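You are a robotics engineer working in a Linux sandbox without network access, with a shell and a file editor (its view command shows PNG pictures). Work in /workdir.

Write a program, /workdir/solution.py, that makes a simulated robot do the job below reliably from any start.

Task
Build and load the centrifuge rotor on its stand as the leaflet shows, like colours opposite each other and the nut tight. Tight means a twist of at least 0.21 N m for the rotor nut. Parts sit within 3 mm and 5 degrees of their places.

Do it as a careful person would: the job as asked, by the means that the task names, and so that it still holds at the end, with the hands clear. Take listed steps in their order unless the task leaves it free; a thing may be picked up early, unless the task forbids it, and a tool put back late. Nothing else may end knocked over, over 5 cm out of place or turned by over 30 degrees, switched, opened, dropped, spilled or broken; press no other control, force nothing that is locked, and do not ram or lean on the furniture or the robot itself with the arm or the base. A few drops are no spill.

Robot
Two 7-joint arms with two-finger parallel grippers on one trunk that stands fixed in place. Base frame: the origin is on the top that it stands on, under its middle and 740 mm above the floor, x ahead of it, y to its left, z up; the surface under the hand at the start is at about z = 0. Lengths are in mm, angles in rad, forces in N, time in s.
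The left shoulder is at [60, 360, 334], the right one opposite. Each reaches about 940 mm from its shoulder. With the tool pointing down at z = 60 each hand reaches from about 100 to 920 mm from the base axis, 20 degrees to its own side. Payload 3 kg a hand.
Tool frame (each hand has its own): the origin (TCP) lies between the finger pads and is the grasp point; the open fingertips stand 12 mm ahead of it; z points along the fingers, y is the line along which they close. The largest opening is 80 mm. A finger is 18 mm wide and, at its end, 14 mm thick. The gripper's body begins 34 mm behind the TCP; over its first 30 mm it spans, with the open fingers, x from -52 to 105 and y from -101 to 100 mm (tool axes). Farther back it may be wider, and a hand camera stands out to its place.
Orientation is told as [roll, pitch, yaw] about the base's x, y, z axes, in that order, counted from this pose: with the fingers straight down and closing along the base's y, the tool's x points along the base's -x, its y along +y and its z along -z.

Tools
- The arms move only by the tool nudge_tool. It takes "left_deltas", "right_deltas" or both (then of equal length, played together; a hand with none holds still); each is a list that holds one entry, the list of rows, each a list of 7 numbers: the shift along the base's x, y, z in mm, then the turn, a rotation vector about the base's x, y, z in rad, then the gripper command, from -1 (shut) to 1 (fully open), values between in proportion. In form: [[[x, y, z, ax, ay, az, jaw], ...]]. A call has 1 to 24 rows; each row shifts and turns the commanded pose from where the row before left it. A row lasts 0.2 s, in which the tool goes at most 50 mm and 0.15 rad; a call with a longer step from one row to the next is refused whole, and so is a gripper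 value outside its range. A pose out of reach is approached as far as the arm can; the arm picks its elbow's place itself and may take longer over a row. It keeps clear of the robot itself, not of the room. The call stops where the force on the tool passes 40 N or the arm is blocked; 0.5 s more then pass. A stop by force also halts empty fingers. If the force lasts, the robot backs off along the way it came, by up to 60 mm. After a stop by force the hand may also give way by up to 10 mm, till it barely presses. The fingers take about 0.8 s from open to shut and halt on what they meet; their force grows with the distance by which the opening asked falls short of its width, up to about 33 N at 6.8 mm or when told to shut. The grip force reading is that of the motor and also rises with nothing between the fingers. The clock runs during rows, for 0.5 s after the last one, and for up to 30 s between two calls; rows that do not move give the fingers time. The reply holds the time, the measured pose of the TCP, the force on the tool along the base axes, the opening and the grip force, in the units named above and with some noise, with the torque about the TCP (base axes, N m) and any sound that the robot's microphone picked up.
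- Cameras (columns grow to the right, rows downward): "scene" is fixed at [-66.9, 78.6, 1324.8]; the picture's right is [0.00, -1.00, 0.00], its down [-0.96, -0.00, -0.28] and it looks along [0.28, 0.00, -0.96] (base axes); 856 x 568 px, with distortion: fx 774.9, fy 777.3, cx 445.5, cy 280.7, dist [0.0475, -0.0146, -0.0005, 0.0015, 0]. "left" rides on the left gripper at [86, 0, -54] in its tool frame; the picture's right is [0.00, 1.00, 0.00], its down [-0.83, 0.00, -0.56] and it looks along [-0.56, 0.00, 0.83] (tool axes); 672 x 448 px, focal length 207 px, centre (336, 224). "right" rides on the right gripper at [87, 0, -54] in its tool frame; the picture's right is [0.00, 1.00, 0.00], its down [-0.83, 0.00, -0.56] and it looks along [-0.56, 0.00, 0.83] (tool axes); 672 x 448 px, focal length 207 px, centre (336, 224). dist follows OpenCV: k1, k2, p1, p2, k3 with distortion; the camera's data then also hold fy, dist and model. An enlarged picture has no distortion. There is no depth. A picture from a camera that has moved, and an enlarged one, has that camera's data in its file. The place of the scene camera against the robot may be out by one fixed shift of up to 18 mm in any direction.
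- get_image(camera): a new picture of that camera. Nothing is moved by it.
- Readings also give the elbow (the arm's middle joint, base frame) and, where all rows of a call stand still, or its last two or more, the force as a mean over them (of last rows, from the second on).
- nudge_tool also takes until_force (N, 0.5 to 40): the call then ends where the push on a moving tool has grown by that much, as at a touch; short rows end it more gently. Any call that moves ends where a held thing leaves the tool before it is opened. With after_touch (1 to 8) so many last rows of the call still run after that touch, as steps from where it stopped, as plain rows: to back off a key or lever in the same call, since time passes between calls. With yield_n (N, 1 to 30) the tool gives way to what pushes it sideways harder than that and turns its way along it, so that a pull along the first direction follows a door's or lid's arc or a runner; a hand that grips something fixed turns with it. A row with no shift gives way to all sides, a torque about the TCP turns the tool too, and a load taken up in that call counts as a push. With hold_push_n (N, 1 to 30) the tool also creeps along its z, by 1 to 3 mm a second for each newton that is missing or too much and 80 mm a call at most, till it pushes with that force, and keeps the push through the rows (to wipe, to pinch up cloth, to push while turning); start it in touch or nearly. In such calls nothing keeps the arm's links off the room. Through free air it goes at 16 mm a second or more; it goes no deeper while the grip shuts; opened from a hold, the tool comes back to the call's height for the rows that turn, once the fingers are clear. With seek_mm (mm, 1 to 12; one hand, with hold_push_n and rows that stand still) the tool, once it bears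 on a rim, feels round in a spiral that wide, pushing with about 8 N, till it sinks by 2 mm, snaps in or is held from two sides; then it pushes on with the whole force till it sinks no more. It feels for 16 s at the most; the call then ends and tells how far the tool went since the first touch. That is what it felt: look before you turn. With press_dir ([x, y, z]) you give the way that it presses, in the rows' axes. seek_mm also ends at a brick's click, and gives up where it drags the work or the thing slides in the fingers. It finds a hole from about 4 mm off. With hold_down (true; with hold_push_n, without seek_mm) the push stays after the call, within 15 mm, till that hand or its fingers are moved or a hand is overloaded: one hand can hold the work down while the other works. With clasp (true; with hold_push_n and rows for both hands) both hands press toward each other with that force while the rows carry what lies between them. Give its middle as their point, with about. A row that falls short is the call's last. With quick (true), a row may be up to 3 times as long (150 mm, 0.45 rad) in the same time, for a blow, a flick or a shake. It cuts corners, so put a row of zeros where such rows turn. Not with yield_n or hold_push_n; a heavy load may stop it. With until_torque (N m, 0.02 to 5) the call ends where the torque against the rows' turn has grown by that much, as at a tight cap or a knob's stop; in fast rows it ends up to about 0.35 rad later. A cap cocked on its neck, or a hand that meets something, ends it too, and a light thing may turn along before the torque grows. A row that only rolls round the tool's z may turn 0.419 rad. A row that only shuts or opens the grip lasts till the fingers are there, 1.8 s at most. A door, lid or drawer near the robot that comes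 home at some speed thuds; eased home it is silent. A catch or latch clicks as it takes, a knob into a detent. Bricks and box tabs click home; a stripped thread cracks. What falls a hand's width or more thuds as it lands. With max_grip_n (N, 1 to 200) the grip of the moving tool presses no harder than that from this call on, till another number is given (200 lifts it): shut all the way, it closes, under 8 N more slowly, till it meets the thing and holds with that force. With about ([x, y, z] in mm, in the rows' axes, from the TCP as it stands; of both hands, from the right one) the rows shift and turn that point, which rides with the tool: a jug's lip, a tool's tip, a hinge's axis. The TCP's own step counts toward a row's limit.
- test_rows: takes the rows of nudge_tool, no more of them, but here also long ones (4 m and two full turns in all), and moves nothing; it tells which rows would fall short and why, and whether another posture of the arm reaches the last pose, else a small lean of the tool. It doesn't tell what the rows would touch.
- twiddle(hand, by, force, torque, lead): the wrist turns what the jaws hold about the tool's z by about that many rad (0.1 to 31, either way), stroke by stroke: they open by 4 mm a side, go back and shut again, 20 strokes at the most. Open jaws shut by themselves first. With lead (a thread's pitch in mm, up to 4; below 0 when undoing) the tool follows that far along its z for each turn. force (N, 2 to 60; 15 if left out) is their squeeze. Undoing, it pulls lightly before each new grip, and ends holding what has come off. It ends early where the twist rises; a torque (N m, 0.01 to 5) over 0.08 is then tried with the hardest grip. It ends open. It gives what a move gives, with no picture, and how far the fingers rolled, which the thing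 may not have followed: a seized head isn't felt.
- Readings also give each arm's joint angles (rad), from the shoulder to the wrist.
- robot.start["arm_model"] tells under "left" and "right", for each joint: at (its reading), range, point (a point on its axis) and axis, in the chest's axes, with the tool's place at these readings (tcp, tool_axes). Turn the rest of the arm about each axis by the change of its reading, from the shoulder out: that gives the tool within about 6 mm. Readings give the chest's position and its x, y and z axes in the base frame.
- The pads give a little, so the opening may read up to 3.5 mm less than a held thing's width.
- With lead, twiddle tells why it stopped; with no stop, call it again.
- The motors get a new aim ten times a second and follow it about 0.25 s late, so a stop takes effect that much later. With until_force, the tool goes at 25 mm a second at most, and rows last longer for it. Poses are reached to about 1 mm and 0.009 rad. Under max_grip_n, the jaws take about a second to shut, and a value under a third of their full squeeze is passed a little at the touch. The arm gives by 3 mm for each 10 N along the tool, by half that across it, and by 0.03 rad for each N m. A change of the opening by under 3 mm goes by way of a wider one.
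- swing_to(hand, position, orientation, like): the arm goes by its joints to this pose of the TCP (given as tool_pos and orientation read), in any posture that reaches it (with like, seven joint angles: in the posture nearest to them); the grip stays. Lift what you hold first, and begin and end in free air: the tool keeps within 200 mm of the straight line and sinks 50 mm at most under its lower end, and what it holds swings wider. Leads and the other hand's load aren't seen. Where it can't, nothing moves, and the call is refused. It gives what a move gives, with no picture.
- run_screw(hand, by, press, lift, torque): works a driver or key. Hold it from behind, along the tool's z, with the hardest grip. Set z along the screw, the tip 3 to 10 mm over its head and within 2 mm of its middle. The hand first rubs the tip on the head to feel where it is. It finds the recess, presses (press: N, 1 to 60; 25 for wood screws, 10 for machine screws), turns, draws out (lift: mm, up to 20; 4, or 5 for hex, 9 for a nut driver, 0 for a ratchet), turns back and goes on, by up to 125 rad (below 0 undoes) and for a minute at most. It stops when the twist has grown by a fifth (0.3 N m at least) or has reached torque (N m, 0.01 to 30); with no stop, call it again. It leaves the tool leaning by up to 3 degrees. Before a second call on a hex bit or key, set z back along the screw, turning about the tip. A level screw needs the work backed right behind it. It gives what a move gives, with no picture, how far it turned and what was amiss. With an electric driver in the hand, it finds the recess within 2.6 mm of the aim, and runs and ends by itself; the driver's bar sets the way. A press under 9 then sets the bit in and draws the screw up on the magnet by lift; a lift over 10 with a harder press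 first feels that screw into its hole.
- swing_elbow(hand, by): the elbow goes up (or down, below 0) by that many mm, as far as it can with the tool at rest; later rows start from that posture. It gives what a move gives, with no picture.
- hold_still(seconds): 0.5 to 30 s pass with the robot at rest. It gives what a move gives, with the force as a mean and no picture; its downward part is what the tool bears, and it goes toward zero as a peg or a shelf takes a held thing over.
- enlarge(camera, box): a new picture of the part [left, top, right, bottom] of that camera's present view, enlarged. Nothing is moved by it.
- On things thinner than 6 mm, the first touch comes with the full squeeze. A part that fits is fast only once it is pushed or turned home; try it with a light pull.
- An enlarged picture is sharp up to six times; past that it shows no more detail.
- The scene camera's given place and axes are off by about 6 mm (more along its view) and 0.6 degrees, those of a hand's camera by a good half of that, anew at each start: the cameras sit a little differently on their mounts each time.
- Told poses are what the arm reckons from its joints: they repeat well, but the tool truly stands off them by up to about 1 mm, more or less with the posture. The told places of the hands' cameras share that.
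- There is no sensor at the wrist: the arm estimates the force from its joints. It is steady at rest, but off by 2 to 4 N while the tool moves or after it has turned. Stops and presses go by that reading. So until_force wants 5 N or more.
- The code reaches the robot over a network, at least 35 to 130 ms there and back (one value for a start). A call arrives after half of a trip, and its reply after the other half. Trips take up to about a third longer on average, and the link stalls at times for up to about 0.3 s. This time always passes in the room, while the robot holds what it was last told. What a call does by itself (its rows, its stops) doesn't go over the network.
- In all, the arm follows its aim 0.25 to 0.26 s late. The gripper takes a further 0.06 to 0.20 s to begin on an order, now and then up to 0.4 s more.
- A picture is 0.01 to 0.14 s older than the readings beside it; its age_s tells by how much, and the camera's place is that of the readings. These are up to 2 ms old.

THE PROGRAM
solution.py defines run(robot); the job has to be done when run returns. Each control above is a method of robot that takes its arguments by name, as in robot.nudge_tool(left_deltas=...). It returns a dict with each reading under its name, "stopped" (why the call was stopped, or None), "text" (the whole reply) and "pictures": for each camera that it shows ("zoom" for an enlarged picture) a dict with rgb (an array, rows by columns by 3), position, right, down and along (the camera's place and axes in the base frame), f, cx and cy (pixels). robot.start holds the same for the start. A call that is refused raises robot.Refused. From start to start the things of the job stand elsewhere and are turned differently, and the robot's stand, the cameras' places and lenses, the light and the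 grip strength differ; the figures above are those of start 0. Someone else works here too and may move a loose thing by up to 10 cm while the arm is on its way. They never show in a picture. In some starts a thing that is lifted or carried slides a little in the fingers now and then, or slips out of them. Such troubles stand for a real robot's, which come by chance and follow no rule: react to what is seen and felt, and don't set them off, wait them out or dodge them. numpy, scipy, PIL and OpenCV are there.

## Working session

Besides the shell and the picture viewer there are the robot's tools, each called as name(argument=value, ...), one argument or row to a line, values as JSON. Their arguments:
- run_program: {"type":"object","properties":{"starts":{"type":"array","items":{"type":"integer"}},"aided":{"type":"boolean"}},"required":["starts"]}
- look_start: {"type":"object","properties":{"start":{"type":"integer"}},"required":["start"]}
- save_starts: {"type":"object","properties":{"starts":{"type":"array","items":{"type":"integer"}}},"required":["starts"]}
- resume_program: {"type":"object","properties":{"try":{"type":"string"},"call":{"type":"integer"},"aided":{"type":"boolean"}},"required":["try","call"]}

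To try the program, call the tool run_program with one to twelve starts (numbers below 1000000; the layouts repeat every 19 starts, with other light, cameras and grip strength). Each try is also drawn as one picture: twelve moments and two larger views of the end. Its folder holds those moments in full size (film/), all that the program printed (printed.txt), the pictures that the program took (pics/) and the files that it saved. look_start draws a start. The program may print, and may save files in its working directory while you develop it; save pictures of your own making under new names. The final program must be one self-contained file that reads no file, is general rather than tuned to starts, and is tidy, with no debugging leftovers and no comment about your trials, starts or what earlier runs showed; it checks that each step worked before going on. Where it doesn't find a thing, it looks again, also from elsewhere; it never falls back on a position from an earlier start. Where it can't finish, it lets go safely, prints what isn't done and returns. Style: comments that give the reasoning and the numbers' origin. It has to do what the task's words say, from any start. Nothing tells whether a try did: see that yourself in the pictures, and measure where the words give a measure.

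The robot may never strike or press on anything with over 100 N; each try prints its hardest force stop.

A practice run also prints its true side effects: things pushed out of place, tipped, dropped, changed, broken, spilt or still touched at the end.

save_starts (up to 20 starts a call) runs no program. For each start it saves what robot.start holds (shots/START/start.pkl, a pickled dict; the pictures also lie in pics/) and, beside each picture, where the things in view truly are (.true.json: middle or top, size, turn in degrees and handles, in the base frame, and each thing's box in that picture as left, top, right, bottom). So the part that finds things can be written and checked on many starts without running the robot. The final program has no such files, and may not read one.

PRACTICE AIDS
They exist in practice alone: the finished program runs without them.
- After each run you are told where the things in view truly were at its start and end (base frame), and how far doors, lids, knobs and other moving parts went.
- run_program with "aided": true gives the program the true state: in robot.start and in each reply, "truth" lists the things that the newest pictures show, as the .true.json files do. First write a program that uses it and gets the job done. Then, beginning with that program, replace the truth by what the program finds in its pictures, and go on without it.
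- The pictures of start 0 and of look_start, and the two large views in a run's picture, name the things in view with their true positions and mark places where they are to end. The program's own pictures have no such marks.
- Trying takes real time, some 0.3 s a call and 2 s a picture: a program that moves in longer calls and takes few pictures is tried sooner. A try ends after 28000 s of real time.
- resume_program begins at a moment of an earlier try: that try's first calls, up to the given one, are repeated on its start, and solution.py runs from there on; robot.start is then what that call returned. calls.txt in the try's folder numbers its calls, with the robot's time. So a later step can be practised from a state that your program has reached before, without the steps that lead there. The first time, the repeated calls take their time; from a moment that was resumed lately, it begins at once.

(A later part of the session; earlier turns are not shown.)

```bash
cd /workdir && cat src/30_vision.py src/40_bench.py src/45_survey.py
```

```text
# ------------------------------------------------------------------------------------------------
# Vision: fitting a part's outline to a picture
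# ------------------------------------------------------------------------------------------------

def sample(image, pixels):
    """The image's values at (column, row) places, channels last; 0 outside it."""
    flat = pixels.reshape(-1, 2).astype(np.float32)
    padded = np.concatenate([flat, np.zeros((-len(flat) % 1024 or 1024, 2), np.float32)]).reshape(-1, 1024, 2)
    values = cv2.remap(image, np.clip(padded, -9, 9999), None, cv2.INTER_LINEAR)
    values = values.reshape(len(padded) * 1024, -1)
    return values[:len(flat)].reshape(*pixels.shape[:-1], values.shape[1])


class View:
    """A picture with its camera, set right by the camera's error on its mount (shift, turn)."""

    def __init__(self, picture, mount=np.zeros(6)):
        axes = np.column_stack([picture["right"], picture["down"], picture["along"]])
        self.told = np.array(picture["position"], float), Rotation.from_matrix(axes).as_matrix()
        self.rgb, self.f = picture["rgb"], picture["f"]
        self.centre = np.array([picture["cx"], picture["cy"]]) - 0.5  # told from the pixel's corner
        self.size = np.array(self.rgb.shape[1::-1])
        self.clear = np.pad(np.ones(self.size[::-1] - 6, np.uint8), 3)  # pixels that can be used
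        self.fields = {}
        self.remount(mount)

    def remount(self, mount):
        position, axes = self.told
        self.eye, self.axes = position + axes @ mount[:3], axes @ turn(mount[3:])

    def project(self, points):
        seen = (points - self.eye) @ self.axes
        return self.centre + self.f * seen[..., :2] / np.maximum(seen[..., 2:], 1e-3)

    def scale(self, points):
        """Pixels to the mm at these points."""
        return self.f / np.maximum((points - self.eye) @ self.axes[:, 2], 1e-3)

    def shows(self, pixels):
        return sample(self.clear, pixels)[..., 0] > 0

    def across(self, points, tangents):
        """Pixels of edge points, and the edges' normals there."""
        pixels = self.project(points)
        return pixels, unit(self.project(points + 0.1 * tangents) - pixels)[..., ::-1] * [-1, 1]

    def tone(self):
        """Log brightness, so that an edge counts alike in light and shade; the 25 tames noise in black."""
        return cv2.GaussianBlur(np.log(self.rgb.astype(np.float32) + 25), (0, 0), 1.0)

    def ridges(self):
        """Thin edges as (cos, sin) of twice their normal's angle, weighed by how they stand out of the grain."""
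        dx, dy = cv2.Sobel(self.tone, cv2.CV_32F, 1, 0) / 8, cv2.Sobel(self.tone, cv2.CV_32F, 0, 1) / 8
        xx, xy, yy = (dx * dx).sum(-1), (dx * dy).sum(-1), (dy * dy).sum(-1)
        double, strength = np.arctan2(2 * xy, xx - yy), np.sqrt(xx + yy)
        normal = np.stack([np.cos(double / 2), np.sin(double / 2)], -1)
        grid = np.indices(strength.shape)[::-1].transpose(1, 2, 0)
        crest = ((strength >= sample(strength, grid + normal)[..., 0])
                 & (strength > sample(strength, grid - normal)[..., 0]))
        grain = max(np.median(strength), 0.002)
        weight = crest * np.clip((strength - 2 * grain) / (strength + grain), 0, 1)
        return np.stack([weight * np.cos(double), weight * np.sin(double)], -1).astype(np.float32)

    def agreement(self, points, tangents, blur):
        """For each edge point: about 1 on an edge that runs its way, 0 on none, below 0 on one across."""
        if blur not in self.fields:  # scaled so that a line peaks at 1
            self.fields[blur] = cv2.GaussianBlur(self.ridges * self.clear[..., None], (0, 0), blur) * np.float32(2.5 * blur)
        pixels, normal = self.across(points, tangents)
        found, (nx, ny) = sample(self.fields[blur], pixels), np.moveaxis(normal, -1, 0)
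        return np.clip(found[..., 0] * (nx * nx - ny * ny) + found[..., 1] * 2 * nx * ny, -1, 1)

    def snap(self, pixels, normal, reach):
        """The nearest strong edge within about `reach` px along each normal, and its strength."""
        offsets = np.arange(-int(2 * reach) - 3, int(2 * reach) + 4) * 0.5
        line = pixels[:, None] + normal[:, None] * offsets[:, None]
        aside = normal[:, None, ::-1] * [-1.5, 1.5]
        tone = sum(sample(self.tone, line + k * aside) for k in (-1, 0, 1)) / 3
        slope = length(tone[:, 2:] - tone[:, :-2])
        before, here, after, offsets = slope[:, :-2], slope[:, 1:-1], slope[:, 2:], offsets[2:-2]
        merit = np.where((here > before) & (here >= after), np.sqrt(here) * np.exp(-0.7 * (offsets / reach) ** 2), 0)
        best = np.arange(len(pixels)), merit.argmax(1)
        bend = np.minimum(before[best] - 2 * here[best] + after[best], -1e-9)
        found = merit[best] > 0
        shift = np.where(found, offsets[best[1]] + 0.25 * (before[best] - after[best]) / bend, 0)
        return pixels + normal * shift[:, None], np.where(found, here[best], 0)


def shifts(*vectors):
    """Freedoms of a fit, each as the largest twist (shift, turn) to be expected: these shift."""
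    return [np.concatenate([v, np.zeros(3)]) for v in vectors]


def turns(*vectors):
    """Freedoms of a fit that turn about its pivot."""
    return [np.concatenate([np.zeros(3), v]) for v in vectors]


class Marks:
    """Points of a part's outline paired with the edges next to them in one view."""

    def __init__(self, view, part, outline, reach):
        points, tangents = outline
        pixels, self.normal = view.across(part.at(points), tangents @ part.axes.T)
        self.edge, strength = view.snap(pixels, self.normal, reach)
        self.view, self.points, self.soft = view, points, reach / 3
        self.weight = np.clip(strength / 0.05, 0, 1) * view.shows(pixels)  # a slope of 5 % a pixel counts fully

    def misses(self, part, soft=None):
        """Pixels between outline and edges, flattened (Cauchy) so that wrong pairs hardly pull."""
        soft = soft or self.soft
        miss = ((self.view.project(part.at(self.points)) - self.edge) * self.normal).sum(-1)
        return self.weight * np.sign(miss) * soft * np.sqrt(np.log1p((miss / soft) ** 2))


def search(part, views, freedoms, others, pivot):
    """The pose within the freedoms whose outline agrees best with the views, and how well.

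    Rounds of random tries close in on it, while the edges are blurred less and less.
    """
    rng, freedoms, drawn = np.random.default_rng(0), np.array(freedoms), []
    for view in views:
        points, tangents = part.outline(view, others)
        every = len(points) * len(views) // 400 + 1
        if len(points) >= 25:
            drawn.append((view, part.at(points[::every]) - pivot, tangents[::every] @ part.axes.T))
    if not drawn:
        return part, 0.0
    # How many pixels each freedom spans tells how many tries it takes, and how fine they can be.
    spans = np.mean([[length(view.project(pivot + arms + f[:3] + np.cross(f[3:], arms)) - view.project(pivot + arms)).mean()
                      for f in freedoms] for view, arms, _ in drawn], 0) + 1e-3
    volume = np.prod(2 * np.maximum(spans, 2))
    tries = rng.uniform(-1, 1, (int(np.clip(volume, 100, 2500)), len(spans)))
    tries[0] = 0
    blur = max(2.0, round(1.2 * (volume / len(tries)) ** (1 / len(spans))))
    while True:
        twists = tries @ freedoms
        rotation = np.swapaxes(turn(twists[:, 3:]), 1, 2)
        score = np.hstack([view.agreement(pivot + twists[:, None, :3] + arms @ rotation, tangents @ rotation, blur)
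                           for view, arms, tangents in drawn]).mean(1)
        leaders = tries[np.argsort(-score)[:3 * 2 ** min(len(spans) - 1, 3)]]
        if blur <= 1.5:
            return part.moved(leaders[0] @ freedoms, pivot), float(score.max())
        tries = np.repeat(leaders, 24, 0)
        tries += rng.normal(0, 1, tries.shape) * np.minimum(0.7 * blur / spans, 0.3)
        tries, blur = np.clip(np.vstack([leaders, tries]), -1.1, 1.1), max(1.5, blur * 0.65)


def settle(part, view, freedoms, others, pivot, reaches=(4, 3, 2, 2)):
    """Pull the outline onto the nearest edges. A light spring holds what the picture leaves open."""
    outline, amounts, freedoms = part.outline(view, others), np.zeros(len(freedoms)), np.array(freedoms)
    if len(outline[0]) < 10:
        return part
    for reach in reaches:
        marks = Marks(view, part.moved(amounts @ freedoms, pivot), outline, reach)
        amounts = least_squares(lambda a: np.concatenate([marks.misses(part.moved(a @ freedoms, pivot)), 2 * a]),
                                amounts, max_nfev=8).x
    return part.moved(amounts @ freedoms, pivot)


def likeness(part, view, others=()):
    """How well the picture bears out the part at this pose: 1 if every edge is there, about 0 by chance."""
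    points, tangents = part.outline(view, others)
    if len(points) < 10:
        return 0.0
    return float(view.agreement(part.at(points), tangents @ part.axes.T, 1.5).mean()) / part.kind.crisp


def fit(part, view, freedoms, others=(), pivot=None, fine=()):
    """The part as the view shows it, and their likeness. Freedoms in `fine` are too small to need a search."""
    pivot = part.top if pivot is None else pivot
    found, _ = search(part, [view], freedoms, others, pivot)
    pivot = found.at((pivot - part.position) @ part.axes)
    found = settle(found, view, [*freedoms, *fine], others, pivot)
    return found, likeness(found, view, others)


# ------------------------------------------------------------------------------------------------
# The bench: what stands where
# ------------------------------------------------------------------------------------------------

def outside(excess):
    """Signed distance from a box or cylinder, given how far a point is past each of its bounds."""
    return length(np.maximum(excess, 0)) + np.minimum(excess.max(-1), 0)


class Bench:
    """All that an arm must keep clear of, besides the other arm."""

    def __init__(self, start):
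        self.stand, self.loose, self.fitted = None, [], []
        # The camera pole on the trunk with its foot and clamp, measured in hand camera pictures,
        # and the scene camera. Cylinders are (middle, axis, radius, half length).
        self.posts = [(np.array([0, 0, 42.0]), UP, 53, 42), (np.array([-18, 0, 700.0]), UP, 20, 620),
                      (np.array(start["pictures"]["scene"]["position"]), UP, 90, 90)]
        self.clamp = (np.array([-26, 0, 96.0]), np.eye(3), np.array([95, 28, 12]))  # (middle, axes, half sizes)
        # Till the survey is done: the kit is under 160 mm high, the leaflet behind it under 270,
        # and a wall may stand 200 mm from the left shoulder.
        self.boxes = [(np.array([350, 0, 0.0]), np.eye(3), np.array([200, 900, 160])),
                      (np.array([700, 0, 0.0]), np.eye(3), np.array([120, 900, 270]))]
        self.shoulders = np.array([start["arm_model"][name]["point"][0][:2] for name in ("left", "right")])
        self.walls = np.array([900.0, self.shoulders[0, 1] + 200])
        self.rack, self.clutter = [], None
        self.mishaps = []  # where the hands were when something went wrong
        self.missed = []   # tops of parts that a survey showed, but that no hand could find or get at

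    def of(self, kind):
        return [part for part in self.loose if part.kind is kind]

    def has_room(self, part):
        """Whether a part can be there at all: its axis must not run through an arm's foot or something else."""
        axis = part.at(np.outer([0.2, 0.6, 1], part.kind.height * UP))
        if length(axis[:, None, :2] - self.shoulders).min() < 70:
            return False
        return self.gap(axis, np.zeros(3), table=False) > 0.7 * part.kind.radius or part.kind is TUBE

    def place_rack(self):
        """The tubes' stand, 88 by 48 by 65 mm, is where two tubes are 48 mm apart."""
        feet = [tube.position * (1, 1, 0) for tube in self.of(TUBE) if not tube.lying]
        if len(feet) == 2 and abs(length(feet[0] - feet[1]) - 48) < 12:
            self.rack = [(np.mean(feet, 0), turn(bearing(feet[0] - feet[1]) * UP), np.array([45, 25, 66]))]

    def screens(self, part):
        """All that may hide something of a part."""
        things = [self.stand, *self.fitted, *self.loose]
        return ([thing for thing in things if thing.kind is not part.kind or length(thing.top - part.top) > 12]
                + [Part(screen(Block(-half, half)), middle, axes) for middle, axes, half in self.rack])

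    def gap(self, centres, radii, without=(), table=True):
        """Least distance between the balls along the last axis of `centres` and the things here."""
        posts, boxes = list(self.posts), [self.clamp, *self.boxes, *self.rack]
        for part in [*self.loose, *self.fitted] + ([self.stand] if self.stand else []):
            if part not in without:
                posts += [(part.at((x, y, (z0 + z1) / 2)), part.axes[:, 2], r, (z1 - z0) / 2)
                          for x, y, r, z0, z1 in part.kind.hull]
        if self.stand:
            boxes.append((self.stand.position, self.stand.axes, np.array([70, 70, 12])))
        distance = (self.walls - centres[..., :2]).min(-1)
        if table:
            distance = np.minimum(distance, centres[..., 2])
        low, high = centres.reshape(-1, 3).min(0), centres.reshape(-1, 3).max(0)
        for middle, axis, radius, half in posts:
            if length(middle - np.clip(middle, low, high)) < radius + half + radii.max() + 50:
                offset = centres - middle
                along = offset @ axis
                aside = np.sqrt(np.maximum((offset ** 2).sum(-1) - along ** 2, 0))
                distance = np.minimum(distance, outside(np.stack([aside - radius, np.abs(along) - half], -1)))
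        for middle, axes, half in boxes:
            distance = np.minimum(distance, outside(np.abs((centres - middle) @ axes) - half))
        if self.clutter is not None:
            distance = np.minimum(distance, self.clutter(centres))
        return (distance - radii).min(-1)



# ------------------------------------------------------------------------------------------------
# Survey: finding things in wide pictures of the hand cameras
# ------------------------------------------------------------------------------------------------

CELL = 3.0  # about what a pixel of a wide picture covers at the far side of the bench


def grid(low, high):
    """Points on the bench top, CELL apart."""
    return np.stack(np.meshgrid(*(np.arange(a, b, CELL) for a, b in zip(low, high)), [0.0], indexing="ij"), -1)[:, :, 0]


def patch(reach):
    """A square grid with a point at its very middle."""
    reach = CELL * np.ceil(reach / CELL)
    return grid((-reach, -reach), (reach + 1, reach + 1))


GROUND = grid((-80, -780), (800, 780))  # all that the two hands can reach

# Colours as ranges of log(red / green), log(blue / green) and log brightness, each less that of
# the blue-grey mat, which takes out a camera's cast and exposure. Neutral grey is (0.13, -0.12).
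COLOURS = {
    "mat": [((-0.1, 0.08), (-0.08, 0.1), (-1.0, 1.0))],
    "grey": [((0.06, 0.25), (-0.25, 0.0), (-0.6, 2.0))],
    "black": [((0.065, 0.25), (-0.25, 0.1), (-3.0, -0.3)), ((-0.1, 0.25), (-0.25, 0.15), (-3.0, -0.85))],
    "teal": [((-0.6, -0.1), (-0.2, 0.1), (-2.0, 1.0))],
    "gold": [((0.1, 0.65), (-2.0, -0.35), (-2.0, 1.5))],
    "red": [((0.45, 3.0), (-0.3, 0.2), (-3.0, 1.0))],
    "green": [((-2.0, -0.12), (-3.0, -0.45), (-3.0, 1.0))],
    "purple": [((0.3, 1.0), (0.3, 1.0), (-2.0, 1.0))],
}


class Overview(View):
    """A wide picture, with the robot's own parts masked and the rest sorted by colour."""

    def __init__(self, picture, mount, robot_balls):
        super().__init__(picture, mount)
        self.clear[280:] = 0  # the camera's own fingers begin at this row
        sphere = unit(np.array(list(itertools.product((-1, -0.3, 0.3, 1), repeat=3))))
        for ball in robot_balls:
            if (ball[:3] - self.eye) @ self.axes[:, 2] > ball[3]:
                rim = np.clip(self.project(ball[:3] + ball[3] * sphere), -5000, 5000)
                cv2.fillConvexPoly(self.clear, cv2.convexHull(rim.astype(np.int32)), 0)
        tone = np.log(cv2.GaussianBlur(self.rgb.astype(np.float32), (0, 0), 0.8) + 10)
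        hue = np.dstack([tone[..., 0] - tone[..., 1], tone[..., 2] - tone[..., 1], tone.mean(-1)])
        # The mat is the bluest thing that covers much of the picture.
        seen = hue[self.clear > 0][::7]
        self.hue = hue - np.median(seen[np.abs(seen[:, 1] - np.percentile(seen[:, 1], 88)) < 0.04], 0)

    def coloured(self, colour):
        """Two channels: where the colour is seen, and where anything is."""
        inside = np.any([np.all((self.hue > low) & (self.hue < high), -1)
                         for low, high in map(np.transpose, COLOURS[colour])], 0)
        return np.dstack([inside * self.clear, self.clear]).astype(np.float32)


def votes(views, colour, points):
    """For a grid of points: how many views show the colour there, and how many see them at all."""
    return np.moveaxis(sum(sample(view.coloured(colour), view.project(points)) for view in views), -1, 0)


def contrast(shown, seen, inside, border):
    """At each cell: the colour's share inside a template, less its share in the template's border."""
    kernels = [(mask / mask.sum()).astype(np.float32) for mask in (inside, border)]
    shares = [cv2.filter2D(shown, -1, k) / (cv2.filter2D(seen, -1, k) + 0.2) for k in kernels]
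    return shares[0] - shares[1]


def peaks(scores, ground, least, apart, most):
    """The best places in a stack of maps, `apart` from each other, as (score, map's number, point)."""
    best, found = scores.max(0), []
    while len(found) < most and best.max() > least:
        cell = np.unravel_index(best.argmax(), best.shape)
        found.append((best[cell], scores[:, cell[0], cell[1]].argmax(), ground[cell]))
        best[length(ground - ground[cell]) < apart] = -1
    return found


def resting(kind, lying):
    """The poses in which a part may rest at the origin: upright, or on its side with its top round there."""
    if not lying:
        yaws = np.arange(0, np.pi / 2, 0.13) if kind.square else [0.0]
        return [Part(kind, kind.rest * UP, turn(yaw * UP)) for yaw in yaws]
    return [Part(kind, kind.radius * UP - (kind.height - 11.5) * axes[:, 2], axes)
            for axes in turn(np.outer(YAWS, UP)) @ turn((np.pi / 2 - kind.slope) * Y)]


def spot(kind, views, ground=GROUND, mishaps=()):
    """Upright parts of a kind or, given the places of mishaps, lying ones, as (merit, Part). A true one's merit is about 1.

    Colour proposes: at each height the part's section should have it, and a border round that not.
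    The likeness of the outline, drawn into every view, is the other half of the merit.
    """
    lying = len(mishaps) > 0
    poses, levels = resting(kind, lying), [kind.radius] if lying else kind.rest + np.array(kind.levels)
    scores = np.zeros((len(poses), *ground.shape[:2]))
    for z in levels:
        shown, seen = votes(views, kind.colour, ground + z * UP)
        points = patch((kind.height if lying else kind.reach) + 12) + (z - 2) * UP
        for score, pose in zip(scores, poses):
            section = pose.holds(points) & ((points - pose.position) @ pose.axes[:, 2] > kind.levels[0] - 7)
            section = section if kind.square else ndimage.binary_fill_holes(section)
            border = ndimage.binary_dilation(section, iterations=3) & ~ndimage.binary_dilation(section)
            score += contrast(shown, seen, section, border) / len(levels)
    if lying:  # parts topple or fall next to a hand, so even a faint one there is worth a close look
        scores += 0.25 * (scores > 0.1) - length(ground[..., None, :2] - np.array(mishaps)[:, :2]).min(-1) / 1000
    # A lying tube shows its colour at the cap alone, which doesn't tell which way it points.
    swing = (np.pi if kind is TUBE else 0.2) if lying else 0.1 * kind.square
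    found, freedoms = [], shifts(9 * X, 9 * Y) + (turns(swing * UP) if swing else [])
    for score, number, point in peaks(scores, ground, 0.15, 30, 16):
        part = Part(kind, point + poses[number].position, poses[number].axes)
        part, like = search(part, views, freedoms, (), part.at((kind.height - 5 * lying) * UP))
        found.append((score + like, part))
    return found


def leaflets(views, left_wall):
    """Boxes for the leaflets: sheets 420 by 297 mm that lean back by 27 degrees, found by their foot."""
    shown, seen = votes(views, "grey", GROUND) * (GROUND[..., 1] < left_wall - 10)  # the wall is grey too
    yaws, scores = np.linspace(-0.2, 0.2, 17), []
    for yaw in yaws:
        depth, aside, _ = np.moveaxis(patch(240) @ turn(yaw * UP), -1, 0)
        sheet = (depth > 0) & (depth < 15) & (np.abs(aside) < 210)
        scores.append(contrast(shown, seen, sheet, (np.abs(depth) < 15) & (np.abs(aside) < 235) & ~sheet))
    boxes = []
    for _, number, foot in peaks(np.array(scores), GROUND, 0.6, 420, 2):
        axes = turn(yaws[number] * UP) @ turn(np.radians(27) * Y)
        boxes.append((foot + axes @ [70, 0, 150], axes, np.array([70, 220, 150])))
    return boxes


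def walls(views):
    """The x of the wall behind and the y of the one on the left: where the mat ends."""
    shown, seen = votes(views, "mat", GROUND)
    mat = ndimage.binary_opening(shown > 0.6 * seen + 0.3, iterations=3)
    return GROUND[mat][:, :2].max(0)


def clutter(views, bench):
    """Distances from the things that the bench doesn't list (cartons, another kit), on a 3D grid.

    From the ground up, a place is taken as filled till the mat shows through it. The tallest
    carton has 75 mm. Scraps under 2 cm are shadows, or corners that no view sees into.
    """
    heights = np.arange(0, 200, 15.0)
    filled = np.zeros((*GROUND.shape[:2], len(heights)), bool)
    taken = (GROUND[..., 0] > 150) & (bench.gap(GROUND[..., None, :] + 10 * UP, np.zeros(1), table=False) > 20)
    for level, z in enumerate(heights[heights < 80]):
        shown, seen = votes(views, "mat", GROUND + z * UP)
        filled[..., level] = taken = ndimage.binary_opening(taken & (shown < 0.25 * seen), iterations=3)
    distance = ndimage.distance_transform_edt(~filled, sampling=(CELL, CELL, 15)) - 8  # levels are 15 apart
    return lambda points: ndimage.map_coordinates(
        distance, np.moveaxis((points - GROUND[0, 0]) / (CELL, CELL, 15), -1, 0), order=1, mode="nearest")


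def survey(views, bench, wanted):
    """Fill the bench in from wide pictures. wanted tells how many parts of each kind are loose, big kinds first."""

    def doubt(pair):
        merit, part = pair
        return 0.15 * sum(length(part.top - top) < 15 for top in bench.missed) - merit

    bench.loose, bench.clutter, bench.walls = [], None, walls(views)
    bench.boxes = leaflets(views, bench.walls[1])
    for kind, count in wanted.items():
        found = spot(kind, views) if count else []
        if count and kind.slope and bench.mishaps:
            found += spot(kind, views, mishaps=bench.mishaps)
        for merit, part in sorted(found, key=doubt):
            if merit > 0.55 and len(bench.of(kind)) < count and bench.has_room(part):
                bench.loose.append(part)
    bench.place_rack()
    bench.clutter = clutter(views, bench)


def strangers(view, bench, middle):
    """Loose parts that a view shows near a point, where the bench lists none."""
    ground = grid(middle[:2] - 170, middle[:2] + 170)
    return [part for kind in {part.kind for part in bench.loose} for merit, part in spot(kind, [view], ground)
            if merit > 0.9 and bench.has_room(part) and view.shows(view.project(part.corners())).mean() > 0.7
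            and all(length(part.position - known.position) > 15 for known in bench.of(kind))]
```

```bash
cd /workdir && cat src/50_arm.py src/60_plan.py
```

```text
# ------------------------------------------------------------------------------------------------
# Arms: kinematics, shape and motion
# ------------------------------------------------------------------------------------------------

FINGERTIP = 12.0  # the fingertips stand this far ahead of the TCP


def finger_balls(opening):
    """The fingers in the tool frame: 18 wide, 14 thick at the tip and thicker toward the root."""
    y = opening / 2
    return np.vstack([rod((x, s * (y + 7), 5), (x, s * (y + 7), -5), 7, 10) for s in (1, -1) for x in (3, -3)]
                     + [rod((0, s * (y + 12), -18), (0, s * (y + 17), -30), 10, 14) for s in (1, -1)])


# The gripper in the tool frame, from its stated extent and a side picture: body, the box on its
# back, camera with its stalk, and wrist flange.
GRIPPER = np.vstack(
    [rod((s * x, -88, z), (s * x, 88, z), r, 18) for s in (1, -1) for x, z, r in
     ((9, -48, 14), (16, -68, 16), (16, -86, 16))]
    + [rod((-42, y, -50), (-42, y, -72), 11, 11) for y in (7, -7)]
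    + [rod((86, 0, -54), (86, 0, -54), 22, 1), rod((65, 0, -68), (32, 0, -87), 10, 15),
       rod((0, -62, -118), (0, 62, -118), 32, 32), rod((0, 0, -130), (0, 0, -170), 46, 20)])


def carried(balls, position, axes):
    """Centres of balls that ride on a pose (or on a stack of poses)."""
    return position[..., None, :] + balls[:, :3] @ np.swapaxes(axes, -1, -2)


class Chain:
    """One arm's kinematics, from robot.start, and its links as balls. Postures may be stacked."""

    def __init__(self, start, name):
        model, chest = start["arm_model"][name], np.array(start["chest position"])
        self.side = 1 if name == "left" else -1
        self.at, self.range = np.array(model["at"]), np.array(model["range"])
        self.axis, self.point = unit(np.array(model["axis"])), np.array(model["point"]) + chest
        self.tcp = np.array(model["tcp"]) + chest
        self.tool = Rotation.from_matrix(np.array(model["tool_axes"]).T).as_matrix()
        self.shoulder = self.point[0]

        # Link sizes are read off the pictures. The arms mirror each other, so the housings that
        # stand out along joints 2, 4 and 6 change sides.
        shoulder, upper, elbow, wrist = self.point[1:5]
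        out2, out4, out6 = -self.side * self.axis[[1, 3, 5]]
        upper = shoulder + 170 * unit(upper - shoulder)
        back = self.axis[4] * np.sign(self.axis[4] @ (elbow - wrist))
        foot = shoulder - 274 * UP

        def tool(*point):
            return self.tcp + self.tool @ point

        rods = [(0, foot - 85 * X, foot, 72), (0, foot, shoulder - 180 * UP, 62),
                (1, shoulder - 170 * UP, shoulder - 68 * out2, 60), (2, shoulder + 68 * out2, upper, 60),
                (3, upper, elbow + 50 * out4, 60), (4, elbow - 52 * out4, wrist + 270 * back, 60),
                (5, wrist + 270 * back, wrist + 215 * back, 55),
                (5, wrist + 200 * back + 60 * out6, wrist + 60 * back + 90 * out6, 36),
                (5, wrist + 85 * out6, wrist + 30 * out6, 47), (6, wrist - 10 * out6, tool(0, 0, -207), 48),
                (6, tool(0, 0, -245), tool(0, 0, -170), 46), (7, tool(0, 0, -160), tool(0, 0, -125), 46),
                (7, tool(0, -74, -66), tool(0, 74, -66), 34), (7, tool(0, -62, -112), tool(0, 62, -112), 32),
                (7, tool(87, 0, -54), tool(30, 0, -85), 20), (7, tool(-30, 0, -60), tool(-30, 0, -60), 24),
                (7, tool(0, -52, -12), tool(0, 52, -12), 18)]
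        strings = [rod(a, b, r, 0.75 * r) for _, a, b, r in rods]
        self.link = np.concatenate([[link] * len(s) for (link, *_), s in zip(rods, strings)])
        self.centre, self.radius = np.vstack(strings)[:, :3], np.vstack(strings)[:, 3]

    def frames(self, q):
        """Rotation and shift of links 0 to 7 against where they were at the start."""
        q = np.asarray(q, float)
        rotations = [np.broadcast_to(np.eye(3), (*q.shape[:-1], 3, 3))]
        shifts = [np.zeros((*q.shape[:-1], 3))]
        for i in range(7):
            cross, angle = np.cross(np.eye(3), self.axis[i]), (q[..., i] - self.at[i])[..., None, None]
            joint = np.eye(3) + np.sin(angle) * cross + (1 - np.cos(angle)) * (cross @ cross)
            shifts.append(shifts[-1] + apply(rotations[-1], self.point[i] - joint @ self.point[i]))
            rotations.append(rotations[-1] @ joint)
        return np.stack(rotations, -3), np.stack(shifts, -2)

    def pose(self, q):
        rotation, shift = self.frames(q)
        return rotation[..., 7, :, :] @ self.tcp + shift[..., 7, :], rotation[..., 7, :, :] @ self.tool

    def balls(self, q):
        rotation, shift = self.frames(q)
        return apply(rotation[..., self.link, :, :], self.centre) + shift[..., self.link, :]

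    def solve(self, position, axes, seed, rounds=40):
        """The posture for a pose, by least joint motion from seed, which is how nudge_tool moves too."""
        q, lever = np.array(seed, float), 300.0  # a radian counts as much as 300 mm
        for _ in range(rounds):
            rotation, shift = self.frames(q)
            tcp = rotation[..., 7, :, :] @ self.tcp + shift[..., 7, :]
            miss = np.concatenate(
                [position - tcp, lever * turn_between(rotation[..., 7, :, :] @ self.tool, axes)], -1)
            size = length(miss)
            if size.max() < 0.05:
                break
            axis = apply(rotation[..., :7, :, :], self.axis)
            point = apply(rotation[..., :7, :, :], self.point) + shift[..., :7, :]
            jacobian = np.concatenate([np.cross(axis, tcp[..., None, :] - point), lever * axis], -1)
            step = miss * np.minimum(1, 80 / np.maximum(size, 1e-9))[..., None]
            damped = np.swapaxes(jacobian, -1, -2) @ jacobian + 25 * np.eye(6)
            q += (jacobian @ np.linalg.solve(damped, step[..., None]))[..., 0]
        return q, size < 0.5

    def slack(self, q):
        """Distance to the nearest joint stop. An elbow straighter than 0.7 rad counts as at its stop."""
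        stops = np.minimum(q - self.range[:, 0], self.range[:, 1] - q).min(-1)
        return np.minimum(stops, q[..., 3] - 0.7)

    def plain(self, position, axes):
        """A seed for the plain posture: elbow up, and the arm in the upright plane through the tool."""
        way = bearing(position - self.shoulder)
        roll = wrap(self.side * (bearing(-axes[..., 0]) - way) - self.range[6].mean()) + self.range[6].mean()
        seed = np.zeros((*roll.shape, 7)) + [0, 0, 0, 2.3, 0, 0.85, 0]
        seed[..., 0], seed[..., 6] = -self.side * way, roll
        return seed

    def parked(self, work):
        """Upper arm upright and the hand high ahead; the shoulder shows its slim side to `work`."""
        way = work - self.shoulder
        twist = -self.side * bearing(way) if length(way[:2]) < 350 else 0.0
        return np.array([twist, 0, -twist, 1.35, 0, np.pi - 1.35, 0])


def gap(a, a_radius, b, b_radius):
    """Least distance between two sets of balls."""
    square = (a ** 2).sum(-1)[..., :, None] + (b ** 2).sum(-1)[..., None, :] - 2 * a @ np.swapaxes(b, -1, -2)
    return (np.sqrt(np.maximum(square, 0)) - a_radius[:, None] - b_radius).min((-1, -2))


class Hand:
    """One arm with its gripper and camera. Its attributes follow the newest readings."""

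    def __init__(self, robot, name):
        self.robot, self.name, self.chain = robot, name, Chain(robot.start, name)
        self.mount = np.zeros(6)  # the camera's error on its mount, in its own axes
        self.other = None         # the other Hand
        self.held = None          # the Part in the fingers, posed in the tool frame
        self.read(robot.start)
        self.opening = min(self.width, 80.0)  # the opening asked for
        self.lens = robot.start["pictures"][name]
        eye, axes = View(self.lens).told
        self.camera = (eye - self.position) @ self.axes, self.axes.T @ axes

    def read(self, reply):
        self.position = np.array(reply[self.name + "_tool_pos"], float)
        self.axes = Rotation.from_euler("xyz", reply[self.name + "_orientation"]).as_matrix() @ tool_axes(0)
        self.q = np.array(reply[self.name + "_joint angles"], float)
        self.force = np.array(reply[self.name + "_ft_force"], float)
        self.moment = np.array(reply[self.name + "_moment"], float)
        self.width = reply[self.name + "_gripper_width"]
        if self.held and (self.width < 2 * self.held.kind.radius - 9 or "left the tool" in (reply["stopped"] or "")):
            name, self.held = self.held.kind.name, None
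            raise Setback(f"the {name} has slipped out of the fingers")
        return reply

    def rows(self, rows, **options):
        rows = [[*map(float, row), float(self.opening / 40 - 1)] for row in rows]
        return self.read(self.robot.nudge_tool(**{self.name + "_deltas": [rows]}, **options))

    def rest(self):
        """Let the arm settle, so that the readings hold for a picture taken next."""
        return self.rows(np.zeros((1, 6)))

    def jaws(self, opening, **options):
        self.opening = float(np.clip(opening, 0, 80))
        return self.rows(np.zeros((1, 6)), **options)

    def glide(self, position, axes=None, step=20.0, **options):
        """Move in a straight line and let the arm settle. Returns why it was stopped, if it was."""
        change = np.concatenate([position - self.position,
                                 np.zeros(3) if axes is None else turn_between(self.axes, axes)])
        count = max(1, int(np.ceil(length(change[:3]) / step)), int(np.ceil(length(change[3:]) / 0.1)))
        rows = [change / count] * count + [np.zeros(6)]
        for first in range(0, len(rows), 24):
            stopped = self.rows(rows[first:first + 24], **options)["stopped"]
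            if stopped:
                return stopped
        return None

    def move(self, position, axes=None, step=20.0):
        """A glide through free air, which has to arrive."""
        stopped = self.glide(position, axes, step)
        if stopped or length(self.position - position) > 4:
            raise Setback(f"the {self.name} hand did not arrive ({stopped or 'out of reach'})")

    def swing(self, goal, depth=0):
        """Go straight in joint space. What swing_to refuses as one piece is tried in halves."""
        position, axes = self.chain.pose(goal)
        angles = Rotation.from_matrix(axes @ tool_axes(0).T).as_euler("xyz")
        try:
            reply = self.read(self.robot.swing_to(hand=self.name, position=position.tolist(),
                                                  orientation=angles.tolist(), like=goal.tolist()))
        except self.robot.Refused as refusal:
            if depth >= 2:
                raise Setback(f"the {self.name} arm refuses a posture ({refusal})") from None
            self.swing((self.q + goal) / 2, depth + 1)
            return self.swing(goal, depth + 1)
        short = length(self.position - position) > 8
        if reply["stopped"] or short and depth > 2:
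            raise Setback(f"the {self.name} arm did not arrive ({reply['stopped'] or 'it fell short'})")
        if short:
            self.swing(goal, 3)

    def placed(self, picture):
        """The picture with its camera's place reckoned from the tool's.

        The told place is off by some 1.5 mm along the base's axes, which is no error of the mount.
        """
        return dict(picture, position=self.position + self.axes @ self.camera[0])

    def wide(self):
        arms = [np.column_stack([hand.chain.balls(hand.q), hand.chain.radius]) for hand in (self, self.other)]
        return Overview(self.placed(self.robot.get_image(camera=self.name)["pictures"][self.name]), self.mount,
                        np.vstack([arms[0][self.chain.link <= 5], arms[1]]))

    def fingers(self):
        """The fingers as a thing that hides edges, with 1 mm to spare all round."""
        y = self.width / 2 - 1
        return Part(screen(Block((-10, y, -34), (10, y + 18, 13)), Block((-10, -y - 18, -34), (10, -y, 13))),
                    self.position, self.axes)

    def load(self):
        """The held part where it is now."""
        return Part(self.held.kind, self.position + self.axes @ self.held.position, self.axes @ self.held.axes)

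    def take(self, part):
        """Note a part, posed in the base frame, as the one in the fingers."""
        self.held = Part(part.kind, (part.position - self.position) @ self.axes, self.axes.T @ part.axes)

    def pose_for(self, position, axes):
        """The tool's pose (or poses) that put the held part at this one."""
        tool = axes @ self.held.axes.T
        return position - tool @ self.held.position, tool

    def zoom(self, points, margin):
        """An enlarged picture of these points and `margin` mm around them."""
        right, down, along = (self.axes @ self.camera[1]).T
        whole = View(self.placed(dict(self.lens, right=right, down=down, along=along)), self.mount)
        points = np.reshape(points, (-1, 3))
        pixels, pad = whole.project(points), margin * whole.scale(points)[:, None]
        low, high = (pixels - pad).min(0), (pixels + pad).max(0)
        half = whole.size / 2 * np.clip(((high - low) / whole.size).max(), 1 / 6, 0.95)  # sharp up to 6 times
        middle = np.clip((low + high) / 2, half, whole.size - half)
        box = [int(v) for v in (*(middle - half), *(middle + half))]
        return View(self.placed(self.robot.enlarge(camera=self.name, box=box)["pictures"]["zoom"]), self.mount)


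# ------------------------------------------------------------------------------------------------
# Planning: postures and paths that keep clear of the room and of the robot
# ------------------------------------------------------------------------------------------------

ROOM_GAP = 15.0   # kept from things on the way: the survey is good to a few mm, a path to about 10
ROBOT_GAP = 10.0  # the robot itself halts where these balls are some 3 mm apart
JOINT_SLACK = 0.03


def robot_gap(hand, q, other_q):
    """Least distance of the arm from its own shoulder and from the other arm."""
    chain, other = hand.chain, hand.other.chain
    balls, near, far = chain.balls(q), chain.link <= 2, chain.link >= 5
    moving = chain.link >= 3
    return np.minimum(gap(balls[..., near, :], chain.radius[near], balls[..., far, :], chain.radius[far]),
                      gap(balls[..., moving, :], chain.radius[moving], other.balls(other_q), other.radius))


def arm_gap(hand, q, bench):
    """Least distance of the links between shoulder and gripper from the room."""
    chain = hand.chain
    links = (chain.link >= 3) & (chain.link <= 6)
    return bench.gap(chain.balls(q)[..., links, :], chain.radius[links])


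def route(hand, goal, bench, rng):
    """Postures from the present one to `goal`, each reached from the last in a straight joint move."""
    chain = hand.chain
    balls = np.vstack([GRIPPER, finger_balls(hand.width)] + ([hand.held.balls()] if hand.held else []))

    def margins(q):
        position, axes = chain.pose(q)
        room = np.minimum(bench.gap(carried(balls, position, axes), balls[:, 3]), arm_gap(hand, q, bench))
        return np.stack([room, robot_gap(hand, q, hand.other.q), chain.slack(q), -lean(-axes[..., 2])], -1)

    # Tight ends loosen a demand only next to themselves. The tool leans by 1 rad, or little more than at an end.
    ends = np.array([hand.q, goal])
    wanted = np.array([ROOM_GAP, ROBOT_GAP, JOINT_SLACK, min(-1.0, margins(ends)[:, 3].min() - 0.2)])
    lack = np.maximum(wanted - margins(ends) + [2, 2, 0.01, 0.02], 0)

    def free(a, b):
        q = np.linspace(a, b, int(np.abs(b - a).max() / 0.035) + 2)
        nearness = np.clip(2 - np.abs(q[:, None] - ends).max(-1) / 0.25, 0, 1)
        return bool(np.all(margins(q) >= wanted - (nearness[..., None] * lack).max(1)))

    def pruned(path):
        kept = [0]
        while kept[-1] < len(path) - 1:
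            kept.append(next(j for j in range(len(path) - 1, kept[-1], -1)
                             if j == kept[-1] + 1 or free(path[kept[-1]], path[j])))
        return [path[j] for j in kept[1:]]

    # Mostly it is enough to rise at both ends.
    position, axes = chain.pose(ends)
    for height in (0, 150, 220, 290, 360):
        raised, found = chain.solve(np.maximum(position, [-np.inf, -np.inf, height]), axes, ends)
        path = [ends[0], *raised, goal]
        if found.all() and all(free(a, b) for a, b in zip(path, path[1:])):
            return pruned(path)
    # Else two random trees grow from the ends till they meet (RRT-Connect).
    trees = [([ends[0]], [None]), ([ends[1]], [None])]

    def grow(tree, aim):
        nodes, parents = tree
        nearest = int(length(np.array(nodes) - aim).argmin())
        way = aim - nodes[nearest]
        node = nodes[nearest] + way * min(1, 0.5 / max(length(way), 1e-9))
        if not free(nodes[nearest], node):
            return None
        nodes.append(node)
        parents.append(nearest)
        return node

    def branch(tree):
        index, nodes = len(tree[0]) - 1, []
        while index is not None:
            nodes.append(tree[0][index])
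            index = tree[1][index]
        return nodes

    for attempt in range(3000):
        mine, theirs = trees[attempt % 2], trees[1 - attempt % 2]
        aim = ends[0] + rng.uniform(-0.1, 1.1) * (ends[1] - ends[0]) + rng.normal(0, rng.choice([0.3, 0.8]), 7)
        node = reached = grow(mine, aim)
        while reached is not None:
            reached = grow(theirs, node)
            if reached is not None and np.allclose(reached, node):
                return pruned(branch(trees[0])[::-1] + branch(trees[1])[1:])
    raise Setback(f"no clear path for the {hand.name} arm")


def travel(hand, goal, bench, rng):
    """Go to a posture. Long legs are cut up, so that swing_to stays on the path that was checked."""
    if np.abs(goal - hand.q).max() < 0.02:
        return
    for stop in route(hand, goal, bench, rng):
        pieces = int(np.ceil((np.abs(stop - hand.q) / [0.9, 0.7, 0.9, 0.7, 0.9, 0.9, 2.5]).max()))
        for posture in np.linspace(hand.q, stop, pieces + 1)[1:]:
            hand.swing(posture)


def worry(value, least, easy):
    """A cost that is 0 from `easy` up, 1 at `least` and infinite below."""
    return np.where(value < least, np.inf, np.clip((easy - value) / (easy - least), 0, 1) ** 2)


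def postures(hand, stations, axes, extra, bench, rng, wild):
    """Cost the ways in which an arm can pass straight through each row of TCP stations.

    stations is (ways, points, 3), axes (ways, 3, 3) and extra a cost that each way comes with.
    Plain postures are tried, or, with `wild`, a thousand with the elbow or wrist swung round:
    only those reach the ground next to a shoulder. Returns costs, way numbers and postures.
    """
    chain, way = hand.chain, np.arange(len(stations))
    if wild:
        liking = np.exp(extra.min() - extra)
        way = rng.choice(way, 1000, p=liking / liking.sum())
    q = chain.plain(stations[way, 0], axes[way])
    if wild:
        swivel, flip = rng.normal(0, 0.7, len(way)), rng.uniform(-2.8, 2.8, len(way)) * (rng.random(len(way)) < 0.6)
        q += np.outer(swivel, [1, 0, -1, 0, 0, 0, 0]) + np.outer(flip, [0, 0, 0, 0, 1, 0, -1])
        q += rng.normal(0, 0.25, q.shape)
        q[:, 5] -= 0.3 * np.abs(flip)
    path = []
    for i in range(stations.shape[1]):
        q, found = chain.solve(stations[way, i], axes[way], q)
        if i == 0:
            q = wrap(q - chain.range.mean(1)) + chain.range.mean(1)
        keep = found & (chain.slack(q) >= JOINT_SLACK)
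        way, q, path = way[keep], q[keep], [p[keep] for p in (*path, q)]
        if not len(way):
            return np.zeros(0), way, None
    path = np.stack(path, 1)
    other_q = hand.other.chain.parked(stations[0, 0])
    oddness = np.abs(path[:, 0] - chain.plain(stations[way, 0], axes[way])) @ [0.3, 0, 0.3, 0, 0.8, 0, 0]
    cost = (extra[way] + oddness + 0.05 * path[:, 0, 6] ** 2 + 1.5 * worry(chain.slack(path).min(1), JOINT_SLACK, 0.3)
            + 3 * worry(np.min([robot_gap(hand, p, other_q) for p in path.swapaxes(0, 1)], 0), ROBOT_GAP, 45)
            + 3 * worry(np.min([arm_gap(hand, p, bench) for p in path.swapaxes(0, 1)], 0), ROOM_GAP, 50))
    return cost, way, path


Way = collections.namedtuple("Way", "hand number postures cost")


def choose(hands, stations, axes, extra, bench, rng):
    """The cheapest Way, with its postures at the stations, or None if there is no way at all."""
    usable = np.flatnonzero(np.isfinite(extra))
    best, lowest = None, np.inf
    for wild in (False, True, True) if len(usable) else ():
        for hand in hands:
            cost, way, path = postures(hand, stations[usable], axes[usable], extra[usable], bench, rng, wild)
            if len(cost) and cost.min() < lowest:
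                lowest = cost.min()
                best = Way(hand, usable[way[cost.argmin()]], path[cost.argmin()], lowest)
        if lowest < extra[usable].min() + 1.2:  # an odd posture would hardly do better
            break
    return best
```

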